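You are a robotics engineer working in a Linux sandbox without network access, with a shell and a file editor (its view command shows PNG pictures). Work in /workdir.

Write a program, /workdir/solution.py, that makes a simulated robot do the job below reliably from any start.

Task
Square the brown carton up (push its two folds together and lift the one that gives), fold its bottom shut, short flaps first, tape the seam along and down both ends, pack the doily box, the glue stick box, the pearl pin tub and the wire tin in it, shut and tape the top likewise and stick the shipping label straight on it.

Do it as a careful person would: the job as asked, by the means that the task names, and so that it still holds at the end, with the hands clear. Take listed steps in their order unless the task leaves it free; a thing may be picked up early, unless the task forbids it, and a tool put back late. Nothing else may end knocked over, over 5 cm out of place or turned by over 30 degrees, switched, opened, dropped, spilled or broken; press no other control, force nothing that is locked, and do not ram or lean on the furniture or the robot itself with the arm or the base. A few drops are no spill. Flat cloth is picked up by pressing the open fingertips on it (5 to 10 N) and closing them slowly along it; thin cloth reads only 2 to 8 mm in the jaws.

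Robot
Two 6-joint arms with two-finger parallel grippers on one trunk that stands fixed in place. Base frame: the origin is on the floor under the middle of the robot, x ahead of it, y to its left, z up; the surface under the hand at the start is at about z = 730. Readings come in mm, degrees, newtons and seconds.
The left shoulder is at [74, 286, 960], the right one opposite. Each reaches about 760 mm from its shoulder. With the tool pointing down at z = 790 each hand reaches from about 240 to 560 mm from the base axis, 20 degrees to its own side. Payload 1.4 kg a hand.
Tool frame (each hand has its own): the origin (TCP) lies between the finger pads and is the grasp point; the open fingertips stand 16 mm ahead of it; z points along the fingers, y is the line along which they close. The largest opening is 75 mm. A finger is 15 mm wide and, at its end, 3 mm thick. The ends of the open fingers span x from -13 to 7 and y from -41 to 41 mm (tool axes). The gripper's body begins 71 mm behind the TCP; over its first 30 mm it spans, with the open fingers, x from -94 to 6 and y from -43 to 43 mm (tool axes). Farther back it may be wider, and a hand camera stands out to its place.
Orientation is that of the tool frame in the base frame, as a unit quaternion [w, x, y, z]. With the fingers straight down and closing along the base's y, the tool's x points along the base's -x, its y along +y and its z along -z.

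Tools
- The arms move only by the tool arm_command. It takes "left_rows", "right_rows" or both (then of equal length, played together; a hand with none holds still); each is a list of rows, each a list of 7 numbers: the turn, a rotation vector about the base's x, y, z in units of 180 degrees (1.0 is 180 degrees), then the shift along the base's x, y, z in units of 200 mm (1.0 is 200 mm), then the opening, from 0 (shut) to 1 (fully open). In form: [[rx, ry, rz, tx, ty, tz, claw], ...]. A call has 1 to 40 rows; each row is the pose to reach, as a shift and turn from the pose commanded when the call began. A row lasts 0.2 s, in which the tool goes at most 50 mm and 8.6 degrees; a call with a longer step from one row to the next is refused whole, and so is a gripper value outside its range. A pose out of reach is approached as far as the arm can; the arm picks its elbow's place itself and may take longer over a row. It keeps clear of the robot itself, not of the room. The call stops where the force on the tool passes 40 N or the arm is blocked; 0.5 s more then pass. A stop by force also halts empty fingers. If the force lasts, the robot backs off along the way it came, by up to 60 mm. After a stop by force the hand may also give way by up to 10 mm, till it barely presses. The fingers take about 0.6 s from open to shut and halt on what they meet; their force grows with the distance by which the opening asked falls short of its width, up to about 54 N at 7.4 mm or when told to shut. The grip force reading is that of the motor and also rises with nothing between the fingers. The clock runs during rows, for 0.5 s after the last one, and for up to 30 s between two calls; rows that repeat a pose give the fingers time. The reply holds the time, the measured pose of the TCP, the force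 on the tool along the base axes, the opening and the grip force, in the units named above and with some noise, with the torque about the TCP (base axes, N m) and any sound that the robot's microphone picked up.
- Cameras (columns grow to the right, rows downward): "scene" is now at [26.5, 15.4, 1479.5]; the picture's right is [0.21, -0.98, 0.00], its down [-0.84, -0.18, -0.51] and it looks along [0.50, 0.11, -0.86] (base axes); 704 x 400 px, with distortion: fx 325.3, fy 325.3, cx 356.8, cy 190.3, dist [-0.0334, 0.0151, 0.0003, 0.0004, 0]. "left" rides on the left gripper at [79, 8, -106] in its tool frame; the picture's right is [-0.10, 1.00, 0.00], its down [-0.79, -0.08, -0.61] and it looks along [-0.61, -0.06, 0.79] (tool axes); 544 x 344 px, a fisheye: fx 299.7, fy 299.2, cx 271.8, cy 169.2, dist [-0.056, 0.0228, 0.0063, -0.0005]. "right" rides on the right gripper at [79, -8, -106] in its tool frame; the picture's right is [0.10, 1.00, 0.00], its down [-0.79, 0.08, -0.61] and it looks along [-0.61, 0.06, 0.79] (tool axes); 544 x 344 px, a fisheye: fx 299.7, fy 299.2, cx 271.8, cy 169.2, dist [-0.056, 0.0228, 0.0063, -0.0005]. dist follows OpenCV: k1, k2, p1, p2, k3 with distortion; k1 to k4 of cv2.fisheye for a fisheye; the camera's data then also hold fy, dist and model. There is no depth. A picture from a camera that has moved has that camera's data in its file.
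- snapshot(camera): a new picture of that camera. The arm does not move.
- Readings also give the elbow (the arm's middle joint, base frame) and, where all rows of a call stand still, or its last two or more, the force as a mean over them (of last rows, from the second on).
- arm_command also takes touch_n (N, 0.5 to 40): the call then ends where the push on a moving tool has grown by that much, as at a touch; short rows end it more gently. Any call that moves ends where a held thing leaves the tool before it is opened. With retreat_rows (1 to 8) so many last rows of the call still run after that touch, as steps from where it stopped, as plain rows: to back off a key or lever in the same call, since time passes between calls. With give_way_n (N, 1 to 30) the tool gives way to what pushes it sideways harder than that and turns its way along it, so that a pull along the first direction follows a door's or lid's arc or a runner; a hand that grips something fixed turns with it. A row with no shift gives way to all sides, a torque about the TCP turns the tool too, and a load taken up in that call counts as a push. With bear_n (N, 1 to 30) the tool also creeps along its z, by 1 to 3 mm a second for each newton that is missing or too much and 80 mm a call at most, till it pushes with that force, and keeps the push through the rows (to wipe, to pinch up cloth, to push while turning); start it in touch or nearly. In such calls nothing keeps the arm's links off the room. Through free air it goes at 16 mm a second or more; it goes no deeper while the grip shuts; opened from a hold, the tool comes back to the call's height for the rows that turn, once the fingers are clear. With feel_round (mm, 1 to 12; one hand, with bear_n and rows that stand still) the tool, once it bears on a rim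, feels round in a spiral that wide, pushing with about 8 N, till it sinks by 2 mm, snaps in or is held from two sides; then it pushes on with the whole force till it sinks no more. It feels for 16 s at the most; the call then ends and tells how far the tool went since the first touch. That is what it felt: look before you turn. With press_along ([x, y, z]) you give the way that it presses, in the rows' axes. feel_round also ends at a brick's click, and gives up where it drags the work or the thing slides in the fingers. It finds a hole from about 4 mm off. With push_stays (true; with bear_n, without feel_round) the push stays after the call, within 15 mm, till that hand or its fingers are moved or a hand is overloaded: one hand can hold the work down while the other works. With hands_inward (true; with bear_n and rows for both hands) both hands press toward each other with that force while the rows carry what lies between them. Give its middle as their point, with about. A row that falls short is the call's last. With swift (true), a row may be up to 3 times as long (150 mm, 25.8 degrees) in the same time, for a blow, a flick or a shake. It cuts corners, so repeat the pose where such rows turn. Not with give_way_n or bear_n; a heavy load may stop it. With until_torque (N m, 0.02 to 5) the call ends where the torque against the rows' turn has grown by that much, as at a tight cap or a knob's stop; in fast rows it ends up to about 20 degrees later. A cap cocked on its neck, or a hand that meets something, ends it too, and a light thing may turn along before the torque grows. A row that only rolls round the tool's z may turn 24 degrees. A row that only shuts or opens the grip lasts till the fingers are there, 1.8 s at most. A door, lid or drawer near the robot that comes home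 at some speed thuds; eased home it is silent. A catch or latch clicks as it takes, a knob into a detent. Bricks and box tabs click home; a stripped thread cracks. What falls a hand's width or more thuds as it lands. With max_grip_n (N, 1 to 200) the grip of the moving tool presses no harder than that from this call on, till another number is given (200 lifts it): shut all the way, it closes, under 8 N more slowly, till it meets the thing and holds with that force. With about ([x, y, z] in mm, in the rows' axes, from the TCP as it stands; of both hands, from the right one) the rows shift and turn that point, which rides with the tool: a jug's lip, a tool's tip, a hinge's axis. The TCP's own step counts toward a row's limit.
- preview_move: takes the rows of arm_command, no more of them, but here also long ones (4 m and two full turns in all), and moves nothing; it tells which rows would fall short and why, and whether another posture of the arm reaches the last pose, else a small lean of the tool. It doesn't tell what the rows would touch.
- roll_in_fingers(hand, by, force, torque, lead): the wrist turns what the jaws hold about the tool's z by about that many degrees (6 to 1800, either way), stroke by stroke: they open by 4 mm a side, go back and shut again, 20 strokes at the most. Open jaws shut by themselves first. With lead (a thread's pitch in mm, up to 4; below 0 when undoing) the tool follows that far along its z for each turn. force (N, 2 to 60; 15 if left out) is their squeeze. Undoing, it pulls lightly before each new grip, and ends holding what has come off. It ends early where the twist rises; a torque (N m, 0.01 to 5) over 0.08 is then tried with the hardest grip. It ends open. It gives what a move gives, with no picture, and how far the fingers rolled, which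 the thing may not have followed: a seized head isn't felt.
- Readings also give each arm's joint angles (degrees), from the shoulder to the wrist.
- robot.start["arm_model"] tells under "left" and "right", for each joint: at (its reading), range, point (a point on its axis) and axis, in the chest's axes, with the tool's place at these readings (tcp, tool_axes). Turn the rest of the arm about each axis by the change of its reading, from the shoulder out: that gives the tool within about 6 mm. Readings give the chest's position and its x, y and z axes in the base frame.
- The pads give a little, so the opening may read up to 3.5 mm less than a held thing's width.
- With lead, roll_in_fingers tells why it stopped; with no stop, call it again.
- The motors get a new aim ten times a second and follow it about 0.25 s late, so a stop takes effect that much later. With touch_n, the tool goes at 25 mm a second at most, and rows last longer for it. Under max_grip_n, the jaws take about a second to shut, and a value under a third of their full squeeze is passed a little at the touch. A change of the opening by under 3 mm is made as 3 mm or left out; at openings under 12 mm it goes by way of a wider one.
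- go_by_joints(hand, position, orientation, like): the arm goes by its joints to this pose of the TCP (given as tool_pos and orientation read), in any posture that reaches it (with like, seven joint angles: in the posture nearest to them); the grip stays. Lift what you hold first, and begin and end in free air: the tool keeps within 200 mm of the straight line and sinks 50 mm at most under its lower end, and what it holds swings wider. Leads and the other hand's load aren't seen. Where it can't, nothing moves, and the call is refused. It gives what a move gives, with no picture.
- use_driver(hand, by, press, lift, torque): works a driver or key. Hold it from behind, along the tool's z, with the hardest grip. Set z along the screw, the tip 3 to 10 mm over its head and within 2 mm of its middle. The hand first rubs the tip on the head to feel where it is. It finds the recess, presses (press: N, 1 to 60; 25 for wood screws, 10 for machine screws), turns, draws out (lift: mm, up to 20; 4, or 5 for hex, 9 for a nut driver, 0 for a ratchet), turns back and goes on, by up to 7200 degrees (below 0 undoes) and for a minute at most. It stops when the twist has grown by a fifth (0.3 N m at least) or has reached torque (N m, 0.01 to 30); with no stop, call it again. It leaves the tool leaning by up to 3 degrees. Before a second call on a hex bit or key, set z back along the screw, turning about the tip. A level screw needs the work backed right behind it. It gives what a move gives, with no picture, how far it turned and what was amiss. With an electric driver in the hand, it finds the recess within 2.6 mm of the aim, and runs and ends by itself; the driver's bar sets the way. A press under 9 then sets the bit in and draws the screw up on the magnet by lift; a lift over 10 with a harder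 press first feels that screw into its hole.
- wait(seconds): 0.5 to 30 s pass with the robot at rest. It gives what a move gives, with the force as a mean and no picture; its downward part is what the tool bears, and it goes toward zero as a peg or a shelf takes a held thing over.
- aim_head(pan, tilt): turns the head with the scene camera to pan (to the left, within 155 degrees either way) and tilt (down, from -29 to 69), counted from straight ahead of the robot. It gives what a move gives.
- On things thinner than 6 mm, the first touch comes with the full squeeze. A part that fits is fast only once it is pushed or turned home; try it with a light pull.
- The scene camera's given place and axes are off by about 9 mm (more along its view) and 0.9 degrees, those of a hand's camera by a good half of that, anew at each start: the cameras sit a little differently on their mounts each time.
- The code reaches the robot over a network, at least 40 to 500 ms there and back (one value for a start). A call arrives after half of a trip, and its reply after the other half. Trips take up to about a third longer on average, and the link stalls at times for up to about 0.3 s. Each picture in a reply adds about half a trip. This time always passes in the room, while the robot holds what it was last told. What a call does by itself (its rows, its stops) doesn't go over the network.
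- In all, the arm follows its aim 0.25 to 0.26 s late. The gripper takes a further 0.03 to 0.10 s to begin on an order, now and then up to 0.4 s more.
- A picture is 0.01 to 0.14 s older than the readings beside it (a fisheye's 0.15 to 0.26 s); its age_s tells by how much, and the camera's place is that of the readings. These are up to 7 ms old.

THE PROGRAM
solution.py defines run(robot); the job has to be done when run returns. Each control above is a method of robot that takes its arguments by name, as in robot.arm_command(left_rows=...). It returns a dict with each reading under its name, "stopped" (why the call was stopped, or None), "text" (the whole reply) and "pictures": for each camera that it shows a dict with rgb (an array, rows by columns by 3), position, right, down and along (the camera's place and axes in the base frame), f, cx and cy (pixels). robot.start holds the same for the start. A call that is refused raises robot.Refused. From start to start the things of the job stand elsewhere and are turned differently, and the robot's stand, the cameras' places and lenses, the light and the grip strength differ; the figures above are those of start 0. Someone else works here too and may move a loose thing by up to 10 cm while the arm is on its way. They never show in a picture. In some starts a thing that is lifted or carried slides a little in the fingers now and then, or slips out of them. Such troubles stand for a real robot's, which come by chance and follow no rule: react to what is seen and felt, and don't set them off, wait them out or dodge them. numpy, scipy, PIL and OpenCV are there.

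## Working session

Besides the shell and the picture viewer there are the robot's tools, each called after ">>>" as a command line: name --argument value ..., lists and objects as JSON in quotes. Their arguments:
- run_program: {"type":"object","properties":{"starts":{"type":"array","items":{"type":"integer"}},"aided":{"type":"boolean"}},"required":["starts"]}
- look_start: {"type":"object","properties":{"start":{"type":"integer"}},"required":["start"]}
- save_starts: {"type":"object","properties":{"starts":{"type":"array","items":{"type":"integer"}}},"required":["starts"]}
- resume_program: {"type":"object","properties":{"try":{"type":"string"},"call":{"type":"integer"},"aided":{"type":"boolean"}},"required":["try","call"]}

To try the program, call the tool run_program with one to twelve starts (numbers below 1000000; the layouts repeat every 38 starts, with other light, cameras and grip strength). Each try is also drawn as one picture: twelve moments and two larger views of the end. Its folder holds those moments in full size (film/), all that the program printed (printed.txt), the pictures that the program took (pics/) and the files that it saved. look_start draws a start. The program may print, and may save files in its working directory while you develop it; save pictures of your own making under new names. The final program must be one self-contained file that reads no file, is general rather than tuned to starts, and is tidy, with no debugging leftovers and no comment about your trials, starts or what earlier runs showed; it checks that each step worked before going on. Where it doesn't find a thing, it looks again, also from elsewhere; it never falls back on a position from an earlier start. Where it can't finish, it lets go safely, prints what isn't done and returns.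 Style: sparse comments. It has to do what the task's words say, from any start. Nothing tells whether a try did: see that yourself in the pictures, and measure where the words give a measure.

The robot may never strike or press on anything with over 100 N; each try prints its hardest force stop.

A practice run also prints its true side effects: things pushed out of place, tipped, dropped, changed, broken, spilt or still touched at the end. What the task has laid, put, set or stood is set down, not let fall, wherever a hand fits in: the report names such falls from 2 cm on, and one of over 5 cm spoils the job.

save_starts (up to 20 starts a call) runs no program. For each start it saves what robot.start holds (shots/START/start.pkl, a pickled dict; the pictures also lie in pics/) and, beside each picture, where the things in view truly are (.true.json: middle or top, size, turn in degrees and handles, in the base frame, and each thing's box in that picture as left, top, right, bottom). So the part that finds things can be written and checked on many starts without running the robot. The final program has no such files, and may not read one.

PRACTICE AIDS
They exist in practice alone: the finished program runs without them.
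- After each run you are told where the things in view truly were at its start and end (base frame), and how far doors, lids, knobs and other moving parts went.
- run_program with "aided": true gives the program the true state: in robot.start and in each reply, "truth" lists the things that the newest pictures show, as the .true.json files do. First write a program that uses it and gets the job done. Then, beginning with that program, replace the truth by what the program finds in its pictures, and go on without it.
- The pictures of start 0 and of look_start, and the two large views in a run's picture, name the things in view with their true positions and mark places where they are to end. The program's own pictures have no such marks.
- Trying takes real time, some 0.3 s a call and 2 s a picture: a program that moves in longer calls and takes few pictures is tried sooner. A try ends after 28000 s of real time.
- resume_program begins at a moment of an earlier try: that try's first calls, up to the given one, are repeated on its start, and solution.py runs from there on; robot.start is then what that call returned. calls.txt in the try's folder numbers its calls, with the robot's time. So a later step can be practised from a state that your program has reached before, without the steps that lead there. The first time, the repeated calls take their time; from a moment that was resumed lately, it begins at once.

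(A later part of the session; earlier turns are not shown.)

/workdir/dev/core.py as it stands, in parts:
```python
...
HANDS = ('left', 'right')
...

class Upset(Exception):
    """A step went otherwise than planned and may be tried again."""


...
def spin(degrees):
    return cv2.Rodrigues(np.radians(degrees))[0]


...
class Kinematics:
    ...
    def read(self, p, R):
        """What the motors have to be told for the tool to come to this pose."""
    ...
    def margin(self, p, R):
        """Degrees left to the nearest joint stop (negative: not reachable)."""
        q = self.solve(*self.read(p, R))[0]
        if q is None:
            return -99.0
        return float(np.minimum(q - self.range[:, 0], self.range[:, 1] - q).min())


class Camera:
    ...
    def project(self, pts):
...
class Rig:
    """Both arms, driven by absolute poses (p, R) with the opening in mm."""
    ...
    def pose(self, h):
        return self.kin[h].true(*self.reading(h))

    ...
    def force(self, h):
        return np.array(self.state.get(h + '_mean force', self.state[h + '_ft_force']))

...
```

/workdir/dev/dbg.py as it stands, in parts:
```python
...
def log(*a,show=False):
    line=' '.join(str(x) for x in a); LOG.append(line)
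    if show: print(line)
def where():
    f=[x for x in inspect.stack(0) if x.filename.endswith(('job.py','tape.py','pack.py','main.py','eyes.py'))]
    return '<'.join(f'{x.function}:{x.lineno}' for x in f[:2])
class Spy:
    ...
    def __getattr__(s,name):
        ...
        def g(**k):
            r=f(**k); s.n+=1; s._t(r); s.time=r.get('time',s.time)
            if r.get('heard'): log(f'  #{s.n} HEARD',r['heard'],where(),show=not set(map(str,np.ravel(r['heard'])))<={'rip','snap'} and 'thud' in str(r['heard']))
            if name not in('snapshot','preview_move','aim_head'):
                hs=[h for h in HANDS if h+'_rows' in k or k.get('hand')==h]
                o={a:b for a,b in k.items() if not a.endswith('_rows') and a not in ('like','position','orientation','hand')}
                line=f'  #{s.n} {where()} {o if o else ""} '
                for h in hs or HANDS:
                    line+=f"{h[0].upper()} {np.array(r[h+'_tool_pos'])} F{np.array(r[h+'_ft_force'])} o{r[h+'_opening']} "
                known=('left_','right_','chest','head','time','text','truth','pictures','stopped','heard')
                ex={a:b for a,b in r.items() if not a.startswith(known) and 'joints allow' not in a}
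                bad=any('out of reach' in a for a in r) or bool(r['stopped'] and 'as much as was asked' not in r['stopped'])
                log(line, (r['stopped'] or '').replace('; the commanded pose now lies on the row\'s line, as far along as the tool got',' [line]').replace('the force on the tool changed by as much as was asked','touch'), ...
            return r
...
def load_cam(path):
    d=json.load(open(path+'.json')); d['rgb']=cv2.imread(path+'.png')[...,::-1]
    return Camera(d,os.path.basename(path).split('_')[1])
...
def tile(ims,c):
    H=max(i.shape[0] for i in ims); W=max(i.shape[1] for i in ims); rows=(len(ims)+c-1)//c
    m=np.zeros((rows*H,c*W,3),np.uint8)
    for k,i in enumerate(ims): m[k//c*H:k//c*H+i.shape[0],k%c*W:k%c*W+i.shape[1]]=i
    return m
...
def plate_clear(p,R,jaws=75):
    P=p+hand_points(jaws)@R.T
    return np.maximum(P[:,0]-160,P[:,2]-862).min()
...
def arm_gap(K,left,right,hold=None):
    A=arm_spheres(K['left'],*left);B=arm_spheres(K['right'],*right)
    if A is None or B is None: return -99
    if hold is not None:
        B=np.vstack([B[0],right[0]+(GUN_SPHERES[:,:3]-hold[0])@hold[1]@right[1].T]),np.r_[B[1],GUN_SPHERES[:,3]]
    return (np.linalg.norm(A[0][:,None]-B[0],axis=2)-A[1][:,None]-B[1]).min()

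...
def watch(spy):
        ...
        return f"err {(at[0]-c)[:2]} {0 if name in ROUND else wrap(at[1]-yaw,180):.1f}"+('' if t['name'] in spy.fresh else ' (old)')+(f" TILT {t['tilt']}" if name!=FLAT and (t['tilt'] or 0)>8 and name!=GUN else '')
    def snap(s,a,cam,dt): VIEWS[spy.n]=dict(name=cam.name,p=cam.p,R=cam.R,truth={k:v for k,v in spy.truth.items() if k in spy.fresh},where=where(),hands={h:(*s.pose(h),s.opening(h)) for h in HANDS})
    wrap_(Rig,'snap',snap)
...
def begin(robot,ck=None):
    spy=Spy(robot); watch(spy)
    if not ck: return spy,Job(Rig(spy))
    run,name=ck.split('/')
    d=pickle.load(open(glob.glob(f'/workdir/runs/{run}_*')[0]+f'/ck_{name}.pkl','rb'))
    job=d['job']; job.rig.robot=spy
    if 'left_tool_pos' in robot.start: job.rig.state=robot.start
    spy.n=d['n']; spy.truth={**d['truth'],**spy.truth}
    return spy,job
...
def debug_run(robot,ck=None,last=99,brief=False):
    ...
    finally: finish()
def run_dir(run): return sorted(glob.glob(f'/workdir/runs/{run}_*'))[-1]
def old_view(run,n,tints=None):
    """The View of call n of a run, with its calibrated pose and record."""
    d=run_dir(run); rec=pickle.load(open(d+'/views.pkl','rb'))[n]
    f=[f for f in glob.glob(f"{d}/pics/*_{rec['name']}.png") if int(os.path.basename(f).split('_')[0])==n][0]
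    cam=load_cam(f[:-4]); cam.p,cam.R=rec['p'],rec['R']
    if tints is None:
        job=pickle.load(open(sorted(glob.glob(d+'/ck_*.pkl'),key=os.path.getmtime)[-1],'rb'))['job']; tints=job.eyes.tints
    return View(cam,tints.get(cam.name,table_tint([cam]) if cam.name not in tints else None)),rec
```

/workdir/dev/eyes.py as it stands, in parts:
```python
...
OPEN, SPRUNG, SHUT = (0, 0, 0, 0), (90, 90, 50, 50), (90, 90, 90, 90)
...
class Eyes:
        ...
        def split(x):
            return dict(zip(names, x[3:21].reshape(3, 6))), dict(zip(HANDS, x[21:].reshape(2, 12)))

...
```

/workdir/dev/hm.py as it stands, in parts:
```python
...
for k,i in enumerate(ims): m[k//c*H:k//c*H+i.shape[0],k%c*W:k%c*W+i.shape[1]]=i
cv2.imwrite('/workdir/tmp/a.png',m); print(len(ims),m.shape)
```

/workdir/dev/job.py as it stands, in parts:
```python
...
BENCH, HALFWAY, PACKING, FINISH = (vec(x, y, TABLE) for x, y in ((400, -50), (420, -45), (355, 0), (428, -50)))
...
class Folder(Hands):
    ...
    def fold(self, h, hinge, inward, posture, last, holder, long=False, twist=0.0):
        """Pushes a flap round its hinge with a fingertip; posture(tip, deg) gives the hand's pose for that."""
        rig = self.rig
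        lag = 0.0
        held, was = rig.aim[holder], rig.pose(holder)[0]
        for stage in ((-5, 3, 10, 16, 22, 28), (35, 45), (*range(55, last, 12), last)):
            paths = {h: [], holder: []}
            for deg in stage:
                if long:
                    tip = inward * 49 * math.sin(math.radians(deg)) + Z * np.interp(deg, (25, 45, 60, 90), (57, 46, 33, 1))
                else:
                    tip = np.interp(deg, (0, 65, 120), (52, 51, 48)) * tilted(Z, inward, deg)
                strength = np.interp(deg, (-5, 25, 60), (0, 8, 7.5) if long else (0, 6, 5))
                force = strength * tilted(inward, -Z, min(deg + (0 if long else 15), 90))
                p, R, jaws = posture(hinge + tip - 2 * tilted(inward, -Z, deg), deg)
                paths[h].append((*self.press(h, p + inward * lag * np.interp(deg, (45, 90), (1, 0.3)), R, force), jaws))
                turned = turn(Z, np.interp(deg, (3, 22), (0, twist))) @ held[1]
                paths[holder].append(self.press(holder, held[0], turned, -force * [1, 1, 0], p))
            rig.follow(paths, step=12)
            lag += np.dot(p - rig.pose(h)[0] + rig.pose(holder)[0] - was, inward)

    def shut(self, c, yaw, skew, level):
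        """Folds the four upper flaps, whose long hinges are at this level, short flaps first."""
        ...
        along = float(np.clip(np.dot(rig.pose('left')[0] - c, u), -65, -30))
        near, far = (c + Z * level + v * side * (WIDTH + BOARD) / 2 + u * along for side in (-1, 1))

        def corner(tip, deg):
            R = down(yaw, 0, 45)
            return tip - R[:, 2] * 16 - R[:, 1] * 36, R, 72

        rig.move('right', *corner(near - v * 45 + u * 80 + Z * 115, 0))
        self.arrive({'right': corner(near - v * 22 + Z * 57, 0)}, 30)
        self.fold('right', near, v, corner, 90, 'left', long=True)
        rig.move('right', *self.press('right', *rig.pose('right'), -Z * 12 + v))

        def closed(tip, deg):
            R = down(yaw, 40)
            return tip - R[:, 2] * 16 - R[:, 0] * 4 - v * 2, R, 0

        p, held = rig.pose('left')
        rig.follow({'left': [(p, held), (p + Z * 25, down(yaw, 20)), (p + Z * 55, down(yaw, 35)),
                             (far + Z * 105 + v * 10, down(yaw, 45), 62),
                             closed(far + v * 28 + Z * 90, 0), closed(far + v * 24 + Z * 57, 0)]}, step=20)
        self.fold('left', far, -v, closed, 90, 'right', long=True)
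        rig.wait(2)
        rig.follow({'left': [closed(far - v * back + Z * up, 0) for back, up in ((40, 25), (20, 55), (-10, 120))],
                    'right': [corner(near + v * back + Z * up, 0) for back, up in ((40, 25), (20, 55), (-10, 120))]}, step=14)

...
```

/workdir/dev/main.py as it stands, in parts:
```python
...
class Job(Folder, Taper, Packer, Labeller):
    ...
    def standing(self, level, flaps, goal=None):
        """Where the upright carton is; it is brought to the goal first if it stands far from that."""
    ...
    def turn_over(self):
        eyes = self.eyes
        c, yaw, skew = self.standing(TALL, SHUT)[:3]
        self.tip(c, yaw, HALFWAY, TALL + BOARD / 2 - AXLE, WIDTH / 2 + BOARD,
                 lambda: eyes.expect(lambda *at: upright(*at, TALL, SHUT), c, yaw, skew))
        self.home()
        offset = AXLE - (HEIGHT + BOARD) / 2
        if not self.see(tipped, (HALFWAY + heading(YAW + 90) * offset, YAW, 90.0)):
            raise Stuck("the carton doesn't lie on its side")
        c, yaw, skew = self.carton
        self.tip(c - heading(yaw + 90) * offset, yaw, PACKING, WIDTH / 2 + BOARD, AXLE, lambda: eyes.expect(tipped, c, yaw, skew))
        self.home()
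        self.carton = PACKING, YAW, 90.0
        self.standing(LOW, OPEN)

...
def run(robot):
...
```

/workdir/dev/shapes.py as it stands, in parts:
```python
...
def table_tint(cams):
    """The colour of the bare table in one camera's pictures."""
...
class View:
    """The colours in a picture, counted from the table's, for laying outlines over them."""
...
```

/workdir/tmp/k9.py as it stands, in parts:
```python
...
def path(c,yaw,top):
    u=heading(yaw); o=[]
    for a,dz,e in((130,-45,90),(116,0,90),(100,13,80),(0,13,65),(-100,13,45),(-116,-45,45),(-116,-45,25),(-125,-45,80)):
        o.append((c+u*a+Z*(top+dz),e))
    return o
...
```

```bash
cd /workdir; python - <<'EOF'
import re
s=open('dev/dbg.py').read()
i=s.index('def old_view')
s=s[:i]+'''def old_cam(run,n):
    d=run_dir(run); V=pickle.load(open(d+'/views.pkl','rb')); rec=V[n]
    files=sorted((f for f in glob.glob(f"{d}/pics/*.png") if not os.path.basename(f).startswith('000')),key=lambda f:int(os.path.basename(f).split('_')[0]))
    cam=load_cam(files[len(files)-len(V)+list(V).index(n)][:-4]); cam.p,cam.R=rec['p'],rec['R']; assert cam.name==rec['name']
    return cam,rec
def old_job(run,k=None):
    d=run_dir(run)
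    return pickle.load(open(sorted(glob.glob(d+'/ck_*.pkl'),key=os.path.getmtime)[-1] if k is None else f'{d}/ck_{k}.pkl','rb'))['job']
def old_view(run,n):
    """The View of call n of a run, with its calibrated pose and record."""
    cam,rec=old_cam(run,n); tints=old_job(run).eyes.tints
    return View(cam,tints[cam.name] if cam.name in tints else table_tint([cam])),rec
'''
s=s.replace("def run_dir(run): return sorted(glob.glob(f'/workdir/runs/{run}_*'))[-1]","def run_dir(run): return sorted(glob.glob(f'/workdir/runs/{run}_*' if '_' not in run else f'/workdir/runs/{run.replace(\"_\",\"_start\")}'))[-1]")
s=s.replace("open(glob.glob(f'/workdir/runs/{run}_*')[0]+f'/ck_{name}.pkl','rb')","open(run_dir(run)+f'/ck_{name}.pkl','rb')")
open('dev/dbg.py','w').write(s)
EOF
cat > dev/see.py <<'EOF'
"""see.py cols scale RUN:n[:x0,y0,x1,y1] ... ; n = call number, or fK for film picture K"""
from dbg import *
ims=[]; c=int(sys.argv[1]); s=float(sys.argv[2])
for spec in sys.argv[3:]:
    run,ns,*box=spec.split(':')
    for n in ns.split(','):
        im=cv2.imread(sorted(glob.glob(run_dir(run)+'/film/*.png'))[int(n[1:])]) if n[0]=='f' else old_cam(run,int(n))[0].rgb[...,::-1]
        if im.shape[1]==544: im=im[::-1,::-1]
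        elif box: x0,y0,x1,y1=map(int,box[0].split(',')); im=im[y0:y1,x0:x1]
        k=s if im.shape[1]!=544 else min(s,1.0)
        im=cv2.resize(np.ascontiguousarray(im),None,fx=k,fy=k,interpolation=cv2.INTER_CUBIC)
        cv2.putText(im,f'{run}:{n}',(3,14),0,0.5,(0,0,255),1); ims.append(im)
m=tile(ims,c); cv2.imwrite('/workdir/tmp/a.png',m); print(m.shape)
EOF
cd dev; python see.py 2 2 081:133,159,f7,192:200,30,520,290
```

```text
(1040, 1280, 3)
```

View /workdir/tmp/a.png

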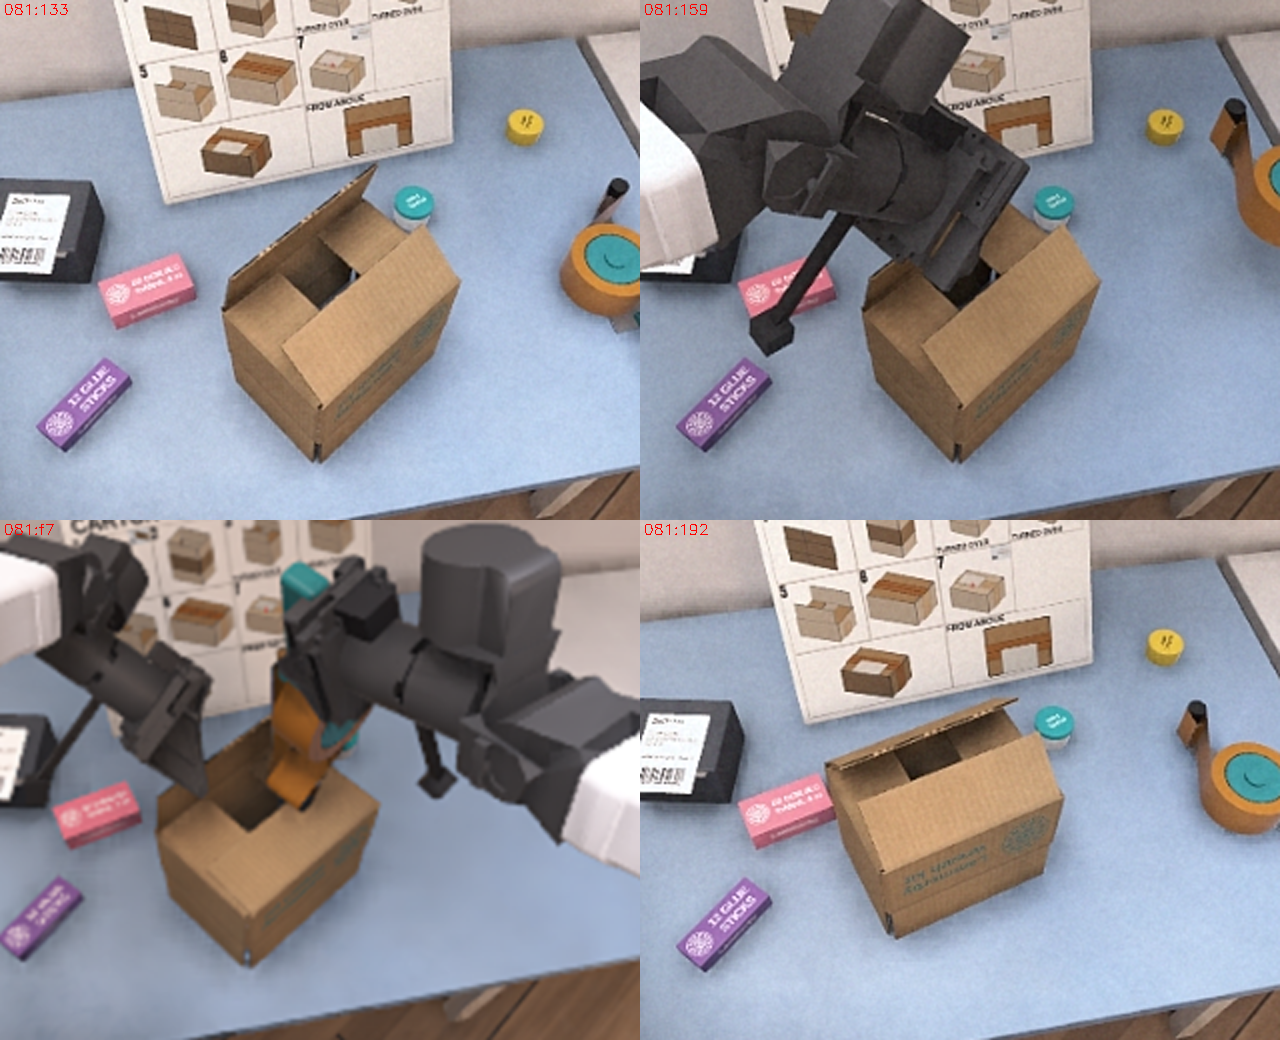

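```bash
cd /workdir; python - <<'EOF'
s=open('dev/core.py').read()
s=s.replace('''class Upset(Exception):''','''TRACE = []  # dev


def trace(*a):  # dev
    TRACE and TRACE[0](*a)  # dev


class Upset(Exception):''',1)
open('dev/core.py','w').write(s)
s=open('dev/job.py').read()
s=s.replace("tip = inward * 49 * math.sin(math.radians(deg)) + Z * np.interp(deg, (25, 45, 60, 90), (57, 46, 33, 1))","tip = inward * 49 * math.sin(math.radians(deg)) + Z * np.interp(deg, (25, 45, 60, 90), (48, 37, 27, 1))")
s=s.replace("(0, 8, 7.5) if long","(0, 9, 8) if long")
s=s.replace("""            lag += np.dot(p - rig.pose(h)[0] + rig.pose(holder)[0] - was, inward)
""","""            lag += np.dot(p - rig.pose(h)[0] + rig.pose(holder)[0] - was, inward)
            trace('fold', h, long, deg, round(lag), rig.pose(holder)[0] - was, rig.force(h))
""")
s=s.replace("corner(near - v * 22 + Z * 57, 0)","corner(near - v * 22 + Z * 48, 0)").replace("closed(far + v * 24 + Z * 57, 0)","closed(far + v * 24 + Z * 48, 0)")
open('dev/job.py','w').write(s)
s=open('dev/main.py').read()
s=s.replace("c, yaw, skew = self.standing(TALL, SHUT)[:3]","c, yaw, skew = self.standing(TALL, SHUT, BENCH)[:3]")
open('dev/main.py','w').write(s)
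s=open('dev/dbg.py').read()
s=s.replace("""    def snap(s,a,cam,dt):""","""    TRACE[:]=[lambda *a: log('  ~',*a)]
    play=getattr(Rig.play,'plain',Rig.play)
    def checked(s,tracks,*a,**k):
        at={h:(*s.aim[h],s.jaws[h]) for h in HANDS}; m=99; gap=pl=999; n=len(next(iter(tracks.values())))
        for i in sorted({*range(0,n,2),n-1}):
            for h,t in tracks.items(): at[h]=t[i]; m=min(m,s.kin[h].margin(*t[i][:2])); pl=min(pl,plate_clear(*t[i]))
            if np.linalg.norm(at['left'][0]-at['right'][0])<450: gap=min(gap,arm_gap(s.kin,at['left'],at['right'],spy.job.hold))
        if m<3 or gap<8 or pl<8: log(f'  ? #{spy.n+1} {where()} margin {m:.0f} gap {gap:.0f} plate {pl:.0f}')
        return play(s,tracks,*a,**k)
    checked.plain=play; Rig.play=checked
    def snap(s,a,cam,dt):""")
s=s.replace("    if not ck: return spy,Job(Rig(spy))","    if not ck: spy.job=Job(Rig(spy)); return spy,spy.job")
s=s.replace("job=d['job']; job.rig.robot=spy","job=spy.job=d['job']; job.rig.robot=spy")
s=s.replace("bad=any('out of reach' in a for a in r)","bad=any('out of reach' in a or 'leant' in a for a in r)")
open('dev/dbg.py','w').write(s)
EOF
cat > solution.py <<'EOF'
import sys; sys.path.insert(0,'/workdir/dev')
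from dbg import *
def run(robot): debug_run(robot,'081/3')
EOF
```

```text
(no output)
```

>>> resume_program --try "081_start2" --call 98 --aided true

```text
start 2: the program ran to its end; ended at 506 s after 181 calls; force stops 0; side effects: none; picture: runs/082_start2/film.png
truly, at the start (base frame, mm): brown carton middle [386.0, 0.0, 732.0], turned -88.0 degrees; doily box middle [496.0, 194.0, 746.0], turned -64.0 degrees; brown carton inside top [347.0, -1.0, 803.0], turned -88.0 degrees; glue stick box middle [346.0, 247.0, 741.0], turned -36.0 degrees; pearl pin tub middle [630.0, -142.0, 747.0], turned 127.0 degrees; wire tin middle [788.0, -315.0, 743.0], turned 159.0 degrees; shipping label middle [539.0, 330.0, 805.0], turned -91.0 degrees; doily ruffle middle [202.0, 558.0, 769.0], turned -16.0 degrees; doily ruffle middle [285.0, 574.0, 769.0], turned 31.0 degrees; doily ruffle middle [186.0, 643.0, 769.0], turned -157.0 degrees; doily ruffle middle [268.0, 659.0, 769.0], turned -110.0 degrees; ribbon bow middle [390.0, 595.0, 762.0], turned 101.0 degrees; teal tape gun middle [497.0, -400.0, 759.0], turned 16.0 degrees; pick board middle [277.0, 617.0, 743.0], turned -79.0 degrees; doily ruffle middle [351.0, 675.0, 769.0], turned -63.0 degrees; brown carton right bottom flap middle [315.0, -173.0, 734.0], turned to -0.0 degrees (shut 90.0, open 0.0)
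truly, at the end (base frame, mm): brown carton middle [320.0, -28.0, 875.0], turned -44.0 degrees; doily box middle [496.0, 194.0, 746.0], turned -64.0 degrees; glue stick box middle [345.0, 244.0, 741.0], turned -36.0 degrees; pearl pin tub middle [630.0, -142.0, 747.0], turned 127.0 degrees; wire tin middle [788.0, -315.0, 743.0], turned 159.0 degrees; shipping label middle [539.0, 330.0, 805.0], turned -91.0 degrees; doily ruffle middle [202.0, 558.0, 769.0], turned -16.0 degrees; doily ruffle middle [285.0, 574.0, 769.0], turned 31.0 degrees; ribbon bow middle [390.0, 595.0, 762.0], turned 101.0 degrees; doily ruffle middle [186.0, 643.0, 769.0], turned -157.0 degrees; doily ruffle middle [268.0, 659.0, 769.0], turned -110.0 degrees; pick board middle [277.0, 617.0, 743.0], turned -79.0 degrees; doily ruffle middle [351.0, 675.0, 769.0], turned -63.0 degrees; brown carton right top flap middle [340.0, -154.0, 804.0], turned to -0.3 degrees (shut 90.0, open 0.0); teal tape gun middle [519.0, -417.0, 759.0], turned 56.0 degrees; brown carton front top flap middle [264.0, -86.0, 869.0], turned to 10.8 degrees (shut 90.0, open 0.0)
truly, parts that move: brown carton right bottom flap turns from 90 (shut) to 0 (open) degrees: -0 at the start, -0 to 164.5 on the way, 88.8 at the end; brown carton left wall turns from 90 (shut) to 0 (open) degrees: 2 at the start, 2 to 135 on the way, 90.3 at the end; brown carton left bottom flap turns from 90 (shut) to 0 (open) degrees: 0 at the start, -5.2 to 98.8 on the way, 86.4 at the end; brown carton left top flap turns from 90 (shut) to 0 (open) degrees: 0 at the start, 0 to 1 on the way, 0.9 at the end; brown carton front bottom flap turns from 90 (shut) to 0 (open) degrees: 0 at the start, -0.6 to 90.6 on the way, 50.5 at the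 end; brown carton front top flap turns from 90 (shut) to 0 (open) degrees: 0 at the start, -11.3 to 10.8 on the way, 10.8 at the end; brown carton back wall turns from 90 (shut) to 0 (open) degrees: 178 at the start, 45 to 178 on the way, 89.7 at the end; brown carton back bottom flap turns from 90 (shut) to 0 (open) degrees: 0 at the start, -1.4 to 76.4 on the way, 42.8 at the end
== 3 folding the bottom shut call 98 t0 | c[339, -77, 846] y-45 t90 lw=78
== 4 getting the tape gun ready call 133 t215 | c[356, -85, 846] y-46 t90 bbf=14 fbf=53 ftf=2 lbf=89 lw=87 rbf=92
== 5 taping the bottom call 148 t238 | c[356, -85, 846] y-46 t90 bbf=14 fbf=53 ftf=2 lbf=89 lw=87 rbf=92
  #180 draw:100<tape:124  L [412.8  62.  902.4] F[-4.6 -2.1 11. ] o0.0 R [ 262.1   96.8 1089.3] F[ -0.2  -4.6 -17.5] o21.9   {'the left forearm leant on something, up to 11 N': ''}
  #181 tape:125<tape_seam:151  L [423.8  54.9 945.7] F[-2.1  1.7 -0.6] o0.0   {'the left forearm leant on something, up to 11 N': ''}
  #182 tape:126<tape_seam:151  R [ 579.5 -197.  1164.3] F[-3.4  0.7 -6.8] o21.9   {'the left forearm leant on something, up to 10 N': ''}
@201 taped [0.0, 0.0, -0.0] 0.2s
== 6 turning the carton over call 201 t358 | c[387, -26, 846] y-63 t90 bbf=43 btf=9 fbf=53 lbf=87 lw=90 rbf=92
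== 7 packing the glue stick box call 231 t424 | c[385, 41, 865] y-38 t135 bbf=52 btf=8 fbf=51 ftf=11 lbf=87 lw=90 rbf=89
!! #250 Upset the carton has moved expect:182<<lambda>:183
  #262 go:264<carry:271  L [198.7  48.1 819.2] F[0.  0.5 1.5] o0.0 R [ 378.1 -153.2  818.3] F[-0.6 -0.3  0.8] o0.0   {'left hand out of reach, approached as far as the arm can': "row 5 (row 5: the arm would meet the robot's body; short by 8.0 mm and 0.0 degrees)"}
!! #262 Upset out of reach go:264<carry:271
  #269 go:264<carry:271  L [201.   51.1 818.6] F[-1.7  1.4  1.3] o0.0 R [ 378.7 -154.8  822. ] F[-1.1 -0.9  0.8] o0.0   {'left hand out of reach, approached as far as the arm can': "row 5 (row 5: the arm would meet the robot's body; short by 12.0 mm and 0.0 degrees)"}
!! #269 Upset out of reach go:264<carry:271
  #276 go:264<carry:271  L [203.4  50.1 817.8] F[-1.6  0.7  1. ] o0.0 R [ 379.5 -153.7  824.2] F[ 0.3 -0.5  1. ] o0.0   {'left hand out of reach, approached as far as the arm can': "row 5 (row 5: the arm would meet the robot's body; short by 7.0 mm and 0.0 degrees)"}
!! #276 Upset out of reach go:264<carry:271
!! #279 Stuck out of reach attempt:18
STUCK in 7 packing the glue stick box c[320, -28, 875] y-44 t180 bbf=43 btf=8 fbf=50 ftf=11 lbf=86 lw=90 rbf=89
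```

```bash
cd /workdir; grep -A52 '== 3' runs/082_start2/log.txt | grep -E '~|\?|#12[5-9]|#13' | cut -c1-200; grep -n -E "\((28|45|93)," runs/0[4-7]*/printed.txt | tail -24 | cut -c1-230
```

```text
  ~ fold right False 28 -1 [-2.2  2.4 -0. ] [ 4.7 -2.   6.1]
  ~ fold right False 45 2 [-2.3  3.1 -0.1] [ 5.2 -0.2  6.2]
  ~ fold right False 110 7 [-1.9  4.7 -0.4] [0.2 0.3 5. ]
  ~ fold left False 28 3 [-2.5  1.2 -0.3] [-4.9  4.4  1.6]
  ~ fold left False 45 9 [-1.2  0.8 -0.5] [-6.2  5.   1.3]
  ~ fold left False 92 22 [ 0.2 -1.5 -0.1] [-0.7  1.8  6. ]
  ~ fold right True 28 -2 [-1.  -4.  -0.8] [-6.8 -6.2  1.3]
  ~ fold right True 45 -2 [-0.5 -3.5 -0.8] [-5.  -6.4  2.3]
  ~ fold right True 90 4 [ 7.2  3.3 -2.3] [-3.7 -6.8 13.1]
  #125 shut:239<shut_flaps:128  R [316.5 -33.7 875.6] F[-5.8 -6.  16.7] o72.8   
  #126 shut:246<shut_flaps:128  L [427.2  78.2 963.5] F[-6.8  7.4 20.2] o0.0   
  #127 fold:190<shut:249  L [362.2  38.3 938. ] F[ 0.2 -0.2  0.7] o0.0 R [321.9 -32.8 881.5] F[-0.3 -0.1  9.3] o72.6   
  ~ fold left True 28 -29 [-0.3 -0.4  2. ] [ 0.2 -0.2  0.7]
  #128 fold:190<shut:249  L [373.4  58.9 923.8] F[-1.8  0.4 -0.2] o0.0 R [322.2 -33.5 881.2] F[-1.2  0.3  9.9] o72.8   
  ~ fold left True 45 -23 [-0.  -1.2  1.7] [-1.8  0.4 -0.2]
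  #129 fold:190<shut:249  L [367.8  44.4 893.8] F[0.2 0.4 5.6] o0.0 R [320.8 -34.9 880. ] F[-0.2  0.  12. ] o73.0   
  ~ fold left True 90 -14 [-1.4 -2.5  0.5] [0.2 0.4 5.6]
  #130 shut:250<shut_flaps:128 {'seconds': 2} L [368.6  43.6 893.8] F[ 0.2 -0.4  4. ] o0.0 R [320.8 -34.9 880. ] F[ 0.2  0.8 11.9] o73.0   
  #131 shut:251<shut_flaps:128  L [ 412.3   71.  1021.2] F[-0.9 -0.1 -1.3] o0.0 R [271.9 -78.9 998.2] F[ 0.1  0.6 -0.7] o72.0   
  #132 home:77<shut_flaps:129  L [271.9 404.6 997.4] F[-2.3 -1.1 -1.4] o0.0 R [ 273.5 -443.1  993.2] F[-0.1  0.4 -0.6] o72.0   
runs/055_start2/printed.txt:14:(93, array([ 5. , -4.5, -4.1]), 2, array([-3.2,  2.2,  3.5]), array([ 0.4, -0.2,  7.3]))   T c[343, -93, 846] y-59 t90 btf=2 fbf=90 lbf=96 lw=87 rbf=90
runs/055_start2/printed.txt:16:(28, array([8. , 1.4, 5.2]), -8, array([ 2.9,  3.2, -0.3]), array([-3.1, -1.6,  7.9]))   T c[341, -94, 846] y-59 t90 bbf=29 fbf=90 ftf=2 lbf=90 lw=87 rbf=90
runs/055_start2/printed.txt:17:(45, array([ 1.4, -2.6,  3.1]), -7, array([3.7, 1.8, 4.4]), array([-4.2, -1.8, 10.1]))   T c[341, -94, 846] y-59 t90 bbf=37 fbf=90 ftf=2 lbf=90 lw=87 rbf=90
runs/055_start2/printed.txt:18:(93, array([-0.1, -3.8, -2.3]), -5, array([-1.9,  3.4, 15.2]), array([-0.9, -0.8,  8.1]))   T c[342, -94, 846] y-59 t90 bbf=90 fbf=90 lbf=90 lw=87 rbf=90
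runs/065_start2/printed.txt:3:(28, array([ 5.5, -3.6,  2.3]), -6, array([-1.9,  3.6,  3.4]), array([ 5.7, -1.7,  3.7]))   T c[348, -101, 846] y-47 t90 lbf=-5 lw=88 rbf=31
runs/065_start2/printed.txt:4:(45, array([1.5, 0.6, 1.4]), -7, array([-1.4,  2.4,  2. ]), array([ 2.3, -1. ,  4.6]))   T c[348, -101, 846] y-47 t90 lbf=-5 lw=89 rbf=42
runs/065_start2/printed.txt:8:(28, array([ 4.2, -4.7,  6.9]), 6, array([-5.9,  5. ,  1.5]), array([ 6.3, -4.2,  3.3]))   T c[348, -104, 847] y-45 t90 lbf=21 lw=87 rbf=91
runs/065_start2/printed.txt:9:(45, array([ 5.6, -5.8,  8.2]), 14, array([-5.9,  6. ,  2.3]), array([ 1.8, -2.3, -1.2]))   T c[348, -104, 846] y-45 t90 lbf=45 lw=87 rbf=91
runs/065_start2/printed.txt:13:(28, array([ 3.1, -6.3, -0.3]), -2, array([0.2, 7.3, 5.7]), array([-5.1, -5.2,  1.9]))   T c[353, -105, 846] y-46 t90 bbf=5 btf=4 fbf=21 lbf=98 lw=87 rbf=91
runs/065_start2/printed.txt:14:(45, array([ 4.8, -5. , -0.5]), -2, array([3.2, 3.2, 7.8]), array([-3.5, -4.2,  4.5]))   T c[353, -105, 846] y-46 t90 bbf=5 btf=4 fbf=34 lbf=98 lw=87 rbf=91
runs/065_start2/printed.txt:15:(93, array([ 6.7, -3.8, -1.3]), 0, array([-3.2,  1.7,  5.1]), array([ 0.1, -0.5,  8.4]))   T c[353, -106, 846] y-46 t90 bbf=4 btf=3 fbf=90 lbf=98 lw=87 rbf=91
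runs/065_start2/printed.txt:18:(28, array([17.7, 10.6,  9.2]), -20, array([2.4, 5.7, 1.5]), array([-5.7, -5.1, 14.9]))   T c[354, -104, 846] y-46 t90 bbf=43 btf=2 fbf=90 lbf=90 lw=87 rbf=91
runs/065_start2/printed.txt:19:(45, array([ 5. , -2.3, 10.1]), -22, array([0.4, 3.3, 5.7]), array([-1.3, -1.5, 10.7]))   T c[355, -104, 846] y-46 t90 bbf=46 btf=2 fbf=90 lbf=90 lw=87 rbf=91
runs/065_start2/printed.txt:20:(93, array([ 4.1, -5.8,  2.3]), -21, array([-7.7,  8.4, 26.3]), array([-0.8,  1.8, 11.7]))   T c[354, -104, 846] y-46 t90 bbf=90 btf=2 fbf=90 lbf=90 lw=87 rbf=91
runs/071_start2/printed.txt:6:(28, array([ 5.6, -2.2,  4.9]), -5, array([-0.3,  1.6, -0.1]), array([ 4.9, -3.2,  2.6]))   T c[475, -2, 777] y-48 t90 bbf=90 fbf=90 lbf=90 ltf=-2 lw=88 rbf=90 rtf=31
runs/071_start2/printed.txt:7:(45, array([3.7, 1.5, 4.6]), -7, array([-2.1,  2.2, -3.6]), array([ 4.2, -1.6,  2.3]))   T c[475, -2, 777] y-48 t90 bbf=90 fbf=90 lbf=90 ltf=-2 lw=88 rbf=90 rtf=47
runs/071_start2/printed.txt:11:(28, array([4.4, 1.9, 6. ]), 2, array([-4.7,  5.7,  1.9]), array([ 0.3, -2.5,  2. ]))   T c[474, 2, 777] y-45 t90 bbf=90 fbf=90 lbf=90 ltf=30 lw=88 rbf=90 rtf=91
runs/071_start2/printed.txt:12:(45, array([ 7.5, -0. ,  7.8]), 7, array([-5.3,  5.3,  2.4]), array([ 3. , -2.4,  1.5]))   T c[474, 2, 777] y-45 t90 bbf=90 fbf=90 lbf=90 ltf=50 lw=88 rbf=90 rtf=91
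runs/071_start2/printed.txt:16:(28, array([-6.1, -4.9,  0.4]), -8, array([-0.8,  5.1,  6.6]), array([-5.6, -4.6,  3.4]))   T c[474, 2, 777] y-45 t90 bbf=90 btf=25 fbf=90 ftf=3 lbf=90 ltf=100 lw=88 rbf=90 rtf=91
runs/071_start2/printed.txt:17:(45, array([-1.7, -1.1, -2.6]), -10, array([0.7, 3.5, 6.6]), array([-4.2, -4. ,  4.5]))   T c[474, 2, 777] y-45 t90 bbf=90 btf=33 fbf=90 ftf=2 lbf=90 ltf=100 lw=88 rbf=90 rtf=91
runs/071_start2/printed.txt:18:(93, array([ 1.9, -0.3,  0.3]), -9, array([-3.1,  2.2,  4.6]), array([-1.2, -2.5,  9.2]))   T c[475, 2, 777] y-46 t90 bbf=90 btf=90 fbf=90 ftf=2 lbf=90 ltf=100 lw=88 rbf=90 rtf=91
runs/071_start2/printed.txt:20:(28, array([7.6, 8.5, 8.5]), -11, array([6.1, 2.6, 1.3]), array([-10.1,  -9.7,  17.6]))   T c[475, 3, 777] y-45 t90 bbf=90 btf=90 fbf=90 ftf=35 lbf=90 ltf=90 lw=88 rbf=90 rtf=91
runs/071_start2/printed.txt:21:(45, array([2.6, 3.4, 7.4]), -16, array([1.9, 3.6, 5.2]), array([-6.9, -8.8, 16.7]))   T c[475, 3, 777] y-45 t90 bbf=90 btf=90 fbf=90 ftf=46 lbf=90 ltf=90 lw=88 rbf=90 rtf=91
runs/071_start2/printed.txt:22:(93, array([ 0.6, -2.1,  1.7]), -15, array([-9.1,  7. , 25.2]), array([-4.5, -4.3, 13.3]))   T c[476, 3, 777] y-45 t90 bbf=90 btf=90 fbf=90 ftf=90 lbf=90 ltf=90 lw=88 rbf=90 rtf=91
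```

```bash
cd /workdir/dev; cat > ../tmp/t_tips.py <<'EOF'
import sys; sys.path.insert(0,'/workdir/dev')
from dbg import *
run=sys.argv[1]; job=old_job(run); rig=job.rig; ims=[]
V=pickle.load(open(run_dir(run)+'/views.pkl','rb'))
for h in HANDS:
    n=[k for k,v in V.items() if v['name']==h][2]
    cam,rec=old_cam(run,n); at,turned=rig.mount[h]; S=6
    im=cv2.resize(np.ascontiguousarray(cam.rgb[...,::-1]),None,fx=S,fy=S,interpolation=cv2.INTER_CUBIC)
    for e,col in ((np.zeros(6),(0,0,255)),(rig.lens_error[h],(0,255,0))):
        cam.p,cam.R=at+turned@e[:3],turned@spin(e[3:]); g=rec['hands'][h][2]/2
        for s in (-1,1):
            P=cam.project(np.array([(7,s*g,-16),(7,s*g,16),(-8,s*g,16),(-8,s*(g+3),16),(7,s*(g+3),16),(7,s*(g+13),-16)],float))
            cv2.polylines(im,[((P+0.5)*S-0.5).astype(np.int32)],False,col,1)
    ims.append(im[110*S:230*S,165*S:380*S]); print(h,rig.lens_error[h],g)
cv2.imwrite('/workdir/tmp/a.png',tile(ims,1))
EOF
python ../tmp/t_tips.py 081
```

```text
left [ 5.6  1.4 -9.9  0.6  0.1 -0.1] 37.5
right [-4.9 -0.3 -4.  -0.6  0.3  0.3] 37.5
```

View /workdir/tmp/a.png

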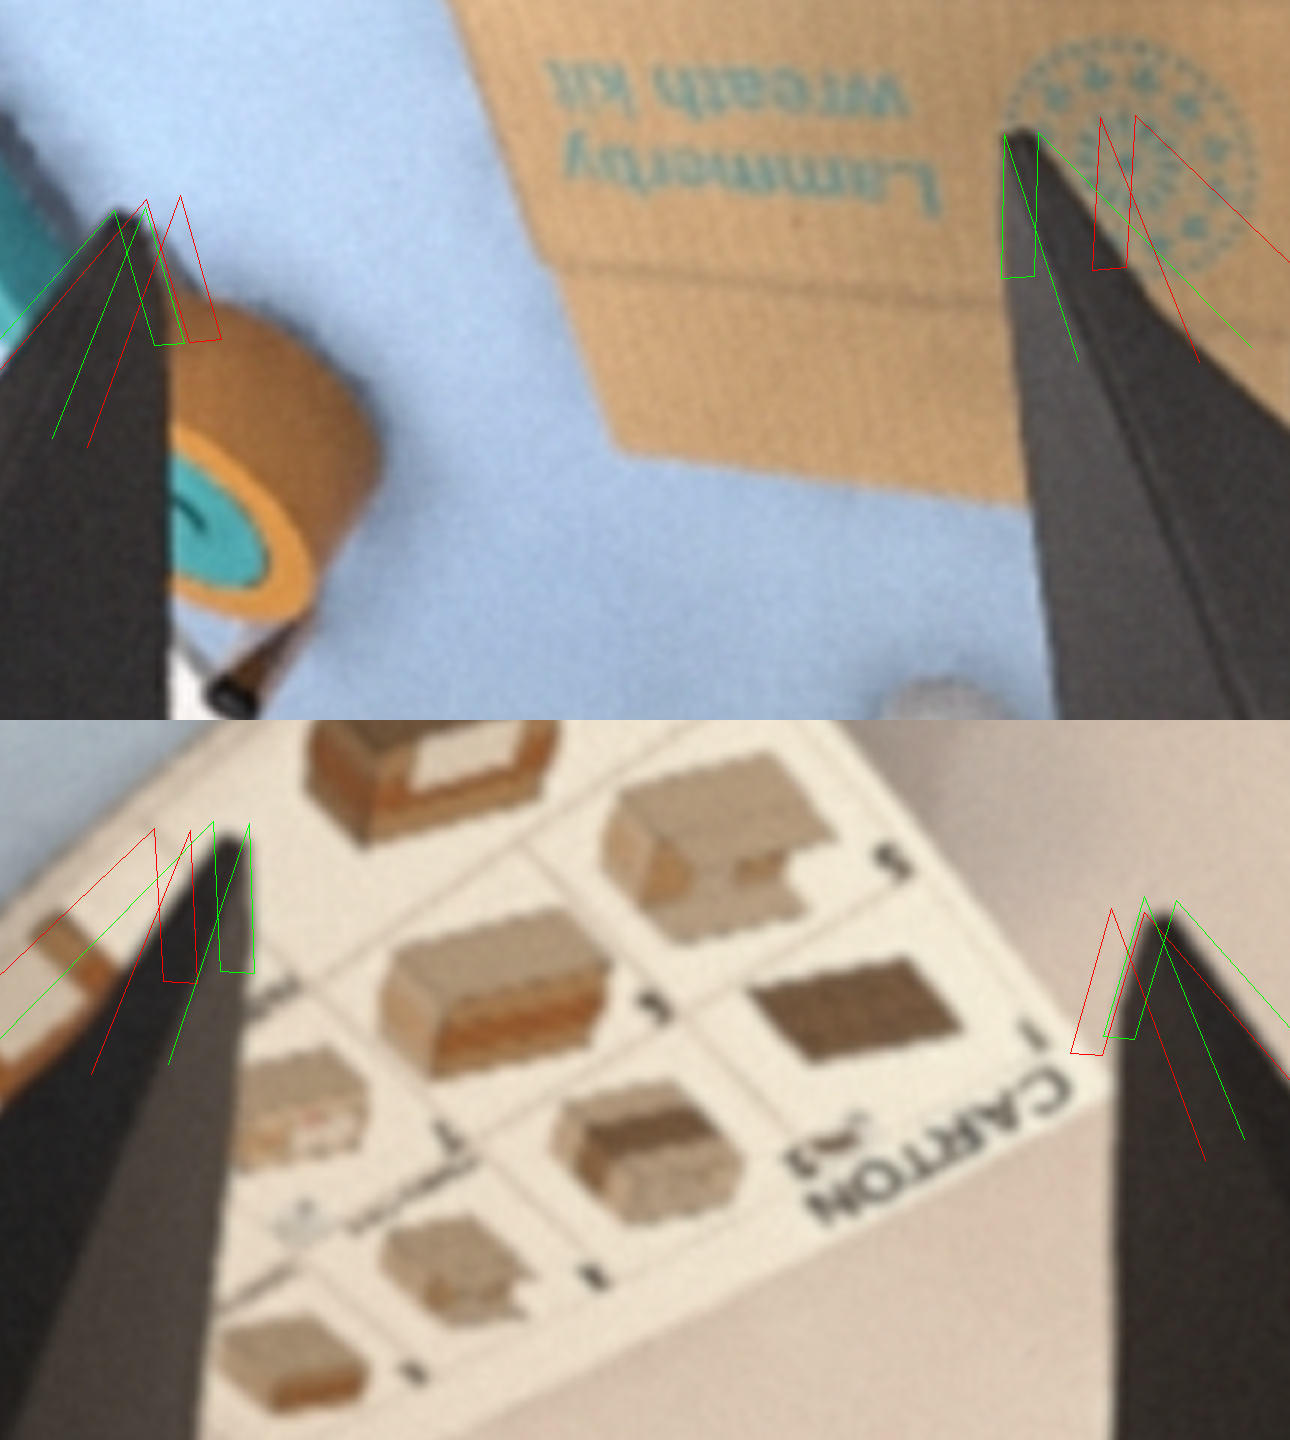

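```bash
cd /workdir; grep -E '^  \?' runs/082_start2/log.txt | cut -c1-200 | head -20; grep -A40 '== 6' runs/082_start2/log.txt | cut -c1-170
```

```text
  ? #262 go:264<carry:271 margin 15 gap 210 plate -12
  ? #263 withdraw:35<attempt:17 margin 17 gap 210 plate -2
  ? #264 withdraw:36<attempt:17 margin 17 gap 214 plate 5
  ? #269 go:264<carry:271 margin 16 gap 210 plate -12
  ? #270 withdraw:35<attempt:17 margin 17 gap 215 plate -2
  ? #271 withdraw:36<attempt:17 margin 18 gap 219 plate 5
  ? #276 go:264<carry:271 margin 15 gap 210 plate -12
  ? #277 withdraw:35<attempt:17 margin 17 gap 215 plate -3
  ? #278 withdraw:36<attempt:17 margin 18 gap 219 plate 4
== 6 turning the carton over call 201 t358 | c[387, -26, 846] y-63 t90 bbf=43 btf=9 fbf=53 lbf=87 lw=90 rbf=92
@202 carton [453.5  -1.1] -63.3 skew 89.5 [90. 90. 90. 90.] agree 0.77 err [ 2.8 -8.1] -0.3 -0.9 | c[387, -26, 846] y-63 t90 bbf=43 btf=9 fbf=53 lbf=87 lw=90 rbf=92 0.1s
  #203 go:264<carry:269  L [ 389.9  128.7 1030.6] F[-1.1  0.2 -1.4] o0.0 R [ 509.1 -125.6 1035.2] F[-4.   0.2 -1.6] o0.0   
@204 expect [ 0.  -0.4  0. ] c[387, -26, 846] y-63 t90 bbf=43 btf=9 fbf=53 lbf=87 lw=90 rbf=92
  #205 go:264<carry:271  L [393.4 121.1 865.7] F[-2.3 -0.2  0.3] o0.0 R [ 502.8 -116.9  865.8] F[-0.3  0.   0.6] o0.0   
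  #206 go:264<carry:272  L [403.3 103.3 865.8] F[-1.7  6.7  0.5] o0.0 R [492.7 -95.1 866.1] F[ 3.4 -7.1  0.9] o0.0   
  #207 go:264<carry:273  L [327.   36.8 860.6] F[-2.7  5.5  0.3] o0.0 R [ 471.2 -127.7  863.7] F[ 3.9 -5.4  0.2] o0.0   
  #208 go:264<carry:276  L [308.   53.  857.8] F[ 0.8 -0.5 -0.9] o0.0 R [ 487.9 -145.4  863.8] F[-1.9  0.1  0.8] o0.0   
  #209 go:264<carry:277  L [ 307.    57.9 1023.9] F[-1.3 -0.2 -0.9] o0.0 R [ 491.  -147.8 1032.9] F[-4.  -0.4 -2.5] o0.0   
  #210 home:77<standing:71  L [ 270.6  402.5 1000.8] F[1.9 0.5 1.2] o0.0 R [ 273.7 -438.   994.5] F[ 1.1 -0.6  0.6] o0.0   
@211 carton [406.1 -53.1] -42.3 skew 89.9 [90. 90. 76. 90.] agree 0.74 err [ 3.6 -7. ] 1.7 -0.4 | c[353, -98, 846] y-44 t90 bbf=43 btf=9 fbf=51 lbf=86 lw=90 rbf=92 0.1s
  #212 go:264<carry:269  L [ 305.5   49.9 1007.7] F[-0.9  2.4 -1.6] o0.0 R [ 492.3 -155.8 1006.8] F[-0.2 -0.3  1. ] o0.0   
@213 expect [0.2 1.3 0. ] c[353, -98, 846] y-44 t90 bbf=43 btf=9 fbf=51 lbf=86 lw=90 rbf=92
  #214 go:264<carry:271  L [308.1  46.1 842.8] F[-0.6  0.1  0.4] o0.0 R [ 485.4 -150.   835.4] F[-0.9  0.   2.7] o0.0   
  #215 go:264<carry:272  L [325.   29.4 844.6] F[-5.5  3.7  2.3] o0.0 R [ 466.3 -135.6  834.9] F[ 7.4 -4.8 -2.8] o0.0   
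  #216 go:264<carry:273  L [348.2  44.2 848.5] F[-6.9  4.3  0.7] o0.0 R [ 495.1 -113.1  852.3] F[ 0.4 -5.6 -0.5] o0.0   
  #217 go:264<carry:275  L [347.9  43.1 808.2] F[-2.9  1.1  0.4] o0.0 R [ 496.8 -115.4  809.8] F[ 2.9 -2.7 -0.4] o0.0   
  #218 go:264<carry:276  L [331.3  56.4 811.5] F[ 2.1 -0.8 -2.2] o0.0 R [ 514.  -132.6  815.2] F[-4.3 -0.6  0.8] o0.0   
  #219 go:264<carry:277  L [328.   60.7 976.4] F[-0.8  0.7 -1.7] o0.0 R [ 520.1 -137.5  986.7] F[4.7 0.  0.6] o0.0   
  #220 home:77<turn_over:162  L [ 270.8  402.9 1003. ] F[0.9 0.  0.5] o0.0 R [ 274.5 -441.2  992.5] F[ 2.  -0.5  0.7] o0.0   
@221 carton [430.1 -37.7] -45.3 skew 91.5 [] agree 0.65 err [ 7.1 -1.7] -1.3 1.1 | c[423, -36, 875] y-44 t180 bbf=43 btf=9 fbf=51 lbf=86 lw=90 rbf=90 0.1s
  #222 go:264<carry:269  L [324.2  62.8 978.3] F[-1.3  1.9 -1.9] o0.0 R [ 500.3 -148.7  976.2] F[-2.5  0.1  1.3] o0.0   
@223 expect [-1.7 -1.3  0.9] c[423, -36, 875] y-44 t180 bbf=43 btf=9 fbf=51 lbf=86 lw=90 rbf=90
  #224 go:264<carry:271  L [328.6  57.8 809.4] F[-1.1  0.6  2. ] o0.0 R [ 495.9 -147.4  804.9] F[-1.2  0.2  2.8] o0.0   
  #225 go:264<carry:272  L [343.9  39.3 812.7] F[-3.8  3.1  1.3] o0.0 R [ 478.6 -131.7  804.3] F[ 6.3 -5.8 -1.1] o0.0   
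  #226 go:264<carry:273  L [282.6  87.8 829.9] F[-5.6  5.8  2.6] o0.0 R [431.4 -66.1 834.3] F[ 5.2 -7.1  2.8] o0.0   
  #227 go:264<carry:275  L [279.5  86.  796.2] F[-2.5  1.3  1.9] o0.0 R [435.4 -63.  806.9] F[ 6.9 -4.6 14.2] o0.0   
  #228 go:264<carry:276  L [263.5 101.3 797.4] F[ 0.8  0.2 -1.2] o0.0 R [439.6 -80.9 806.5] F[-3.8  0.7  5.3] o0.0   
  #229 go:264<carry:277  L [261.6 106.4 967. ] F[ 0.5  0.8 -1.2] o0.0 R [451.3 -91.4 970.1] F[1.5 0.1 0. ] o0.0   
  #230 home:77<turn_over:168  L [ 272.7  403.3 1002.1] F[1.3 0.  1.7] o0.0 R [ 274.  -441.9  994.7] F[ 0.8  0.1 -0.7] o0.0   
@231 carton [343.7 -41.1] -39.2 skew 98.9 [-16.   25.5  38.2 -18. ] agree 0.68 err [ -85.6 -138.6] -1.2 9.0 | c[385, 41, 865] y-38 t135 bbf=52 btf=8 fbf=51 ftf=11 lbf=87 
== 7 packing the glue stick box call 231 t424 | c[385, 41, 865] y-38 t135 bbf=52 btf=8 fbf=51 ftf=11 lbf=87 lw=90 rbf=89
@232 carton [345.2 -41.4] -38.9 skew 100.1 [-15.   26.   38.8 -17.8] agree 0.68 err [ -84.1 -138.8] -0.9 10.2 | c[385, 41, 865] y-38 t135 bbf=52 btf=8 fbf=51 ftf=11 lbf=8
  #233 go:264<carry:269  L [239.6  54.6 956.3] F[ 0.9 -1.1  0.7] o0.0 R [ 443.8 -128.8  966.3] F[1.8 0.1 0.6] o0.0   
@234 expect [ 2.8  9.  -7.6] c[385, 41, 865] y-38 t135 bbf=52 btf=8 fbf=51 ftf=11 lbf=87 lw=90 rbf=89
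  #235 go:264<carry:271  L [246.3  52.9 788.2] F[-0.5  0.   1.4] o0.0 R [ 441.8 -123.8  795.9] F[-1.7 -0.6  1.5] o0.0   
  #236 go:264<carry:272  L [265.1  39.1 791.6] F[-6.9  3.6  1.9] o0.0 R [ 422.6 -109.8  794.4] F[ 5.3 -4.7  0.4] o0.0   
  #237 go:264<carry:273  L [277.3  85.7 792.8] F[-6.9  5.4  0.3] o0.0 R [422.7 -77.1 795. ] F[ 5.7 -6.8 -0.2] o0.0   
  #238 go:264<carry:276  L [259.8 103.1 789.8] F[ 1.2 -1.4 -1.5] o0.0 R [442.5 -93.7 795.9] F[ 1.7  0.4 -1.2] o0.0   
  #239 go:264<carry:277  L [253.6 103.1 958.8] F[ 0.2  0.9 -1.7] o0.0 R [445.2 -97.7 962.3] F[ 1.3  1.2 -1. ] o0.0   
  #240 home:77<standing:71  L [271.6 402.  999.7] F[-1.5 -1.4 -1.2] o0.0 R [ 274.9 -442.3  993.9] F[ 1.4 -0.8  1.4] o0.0   
```

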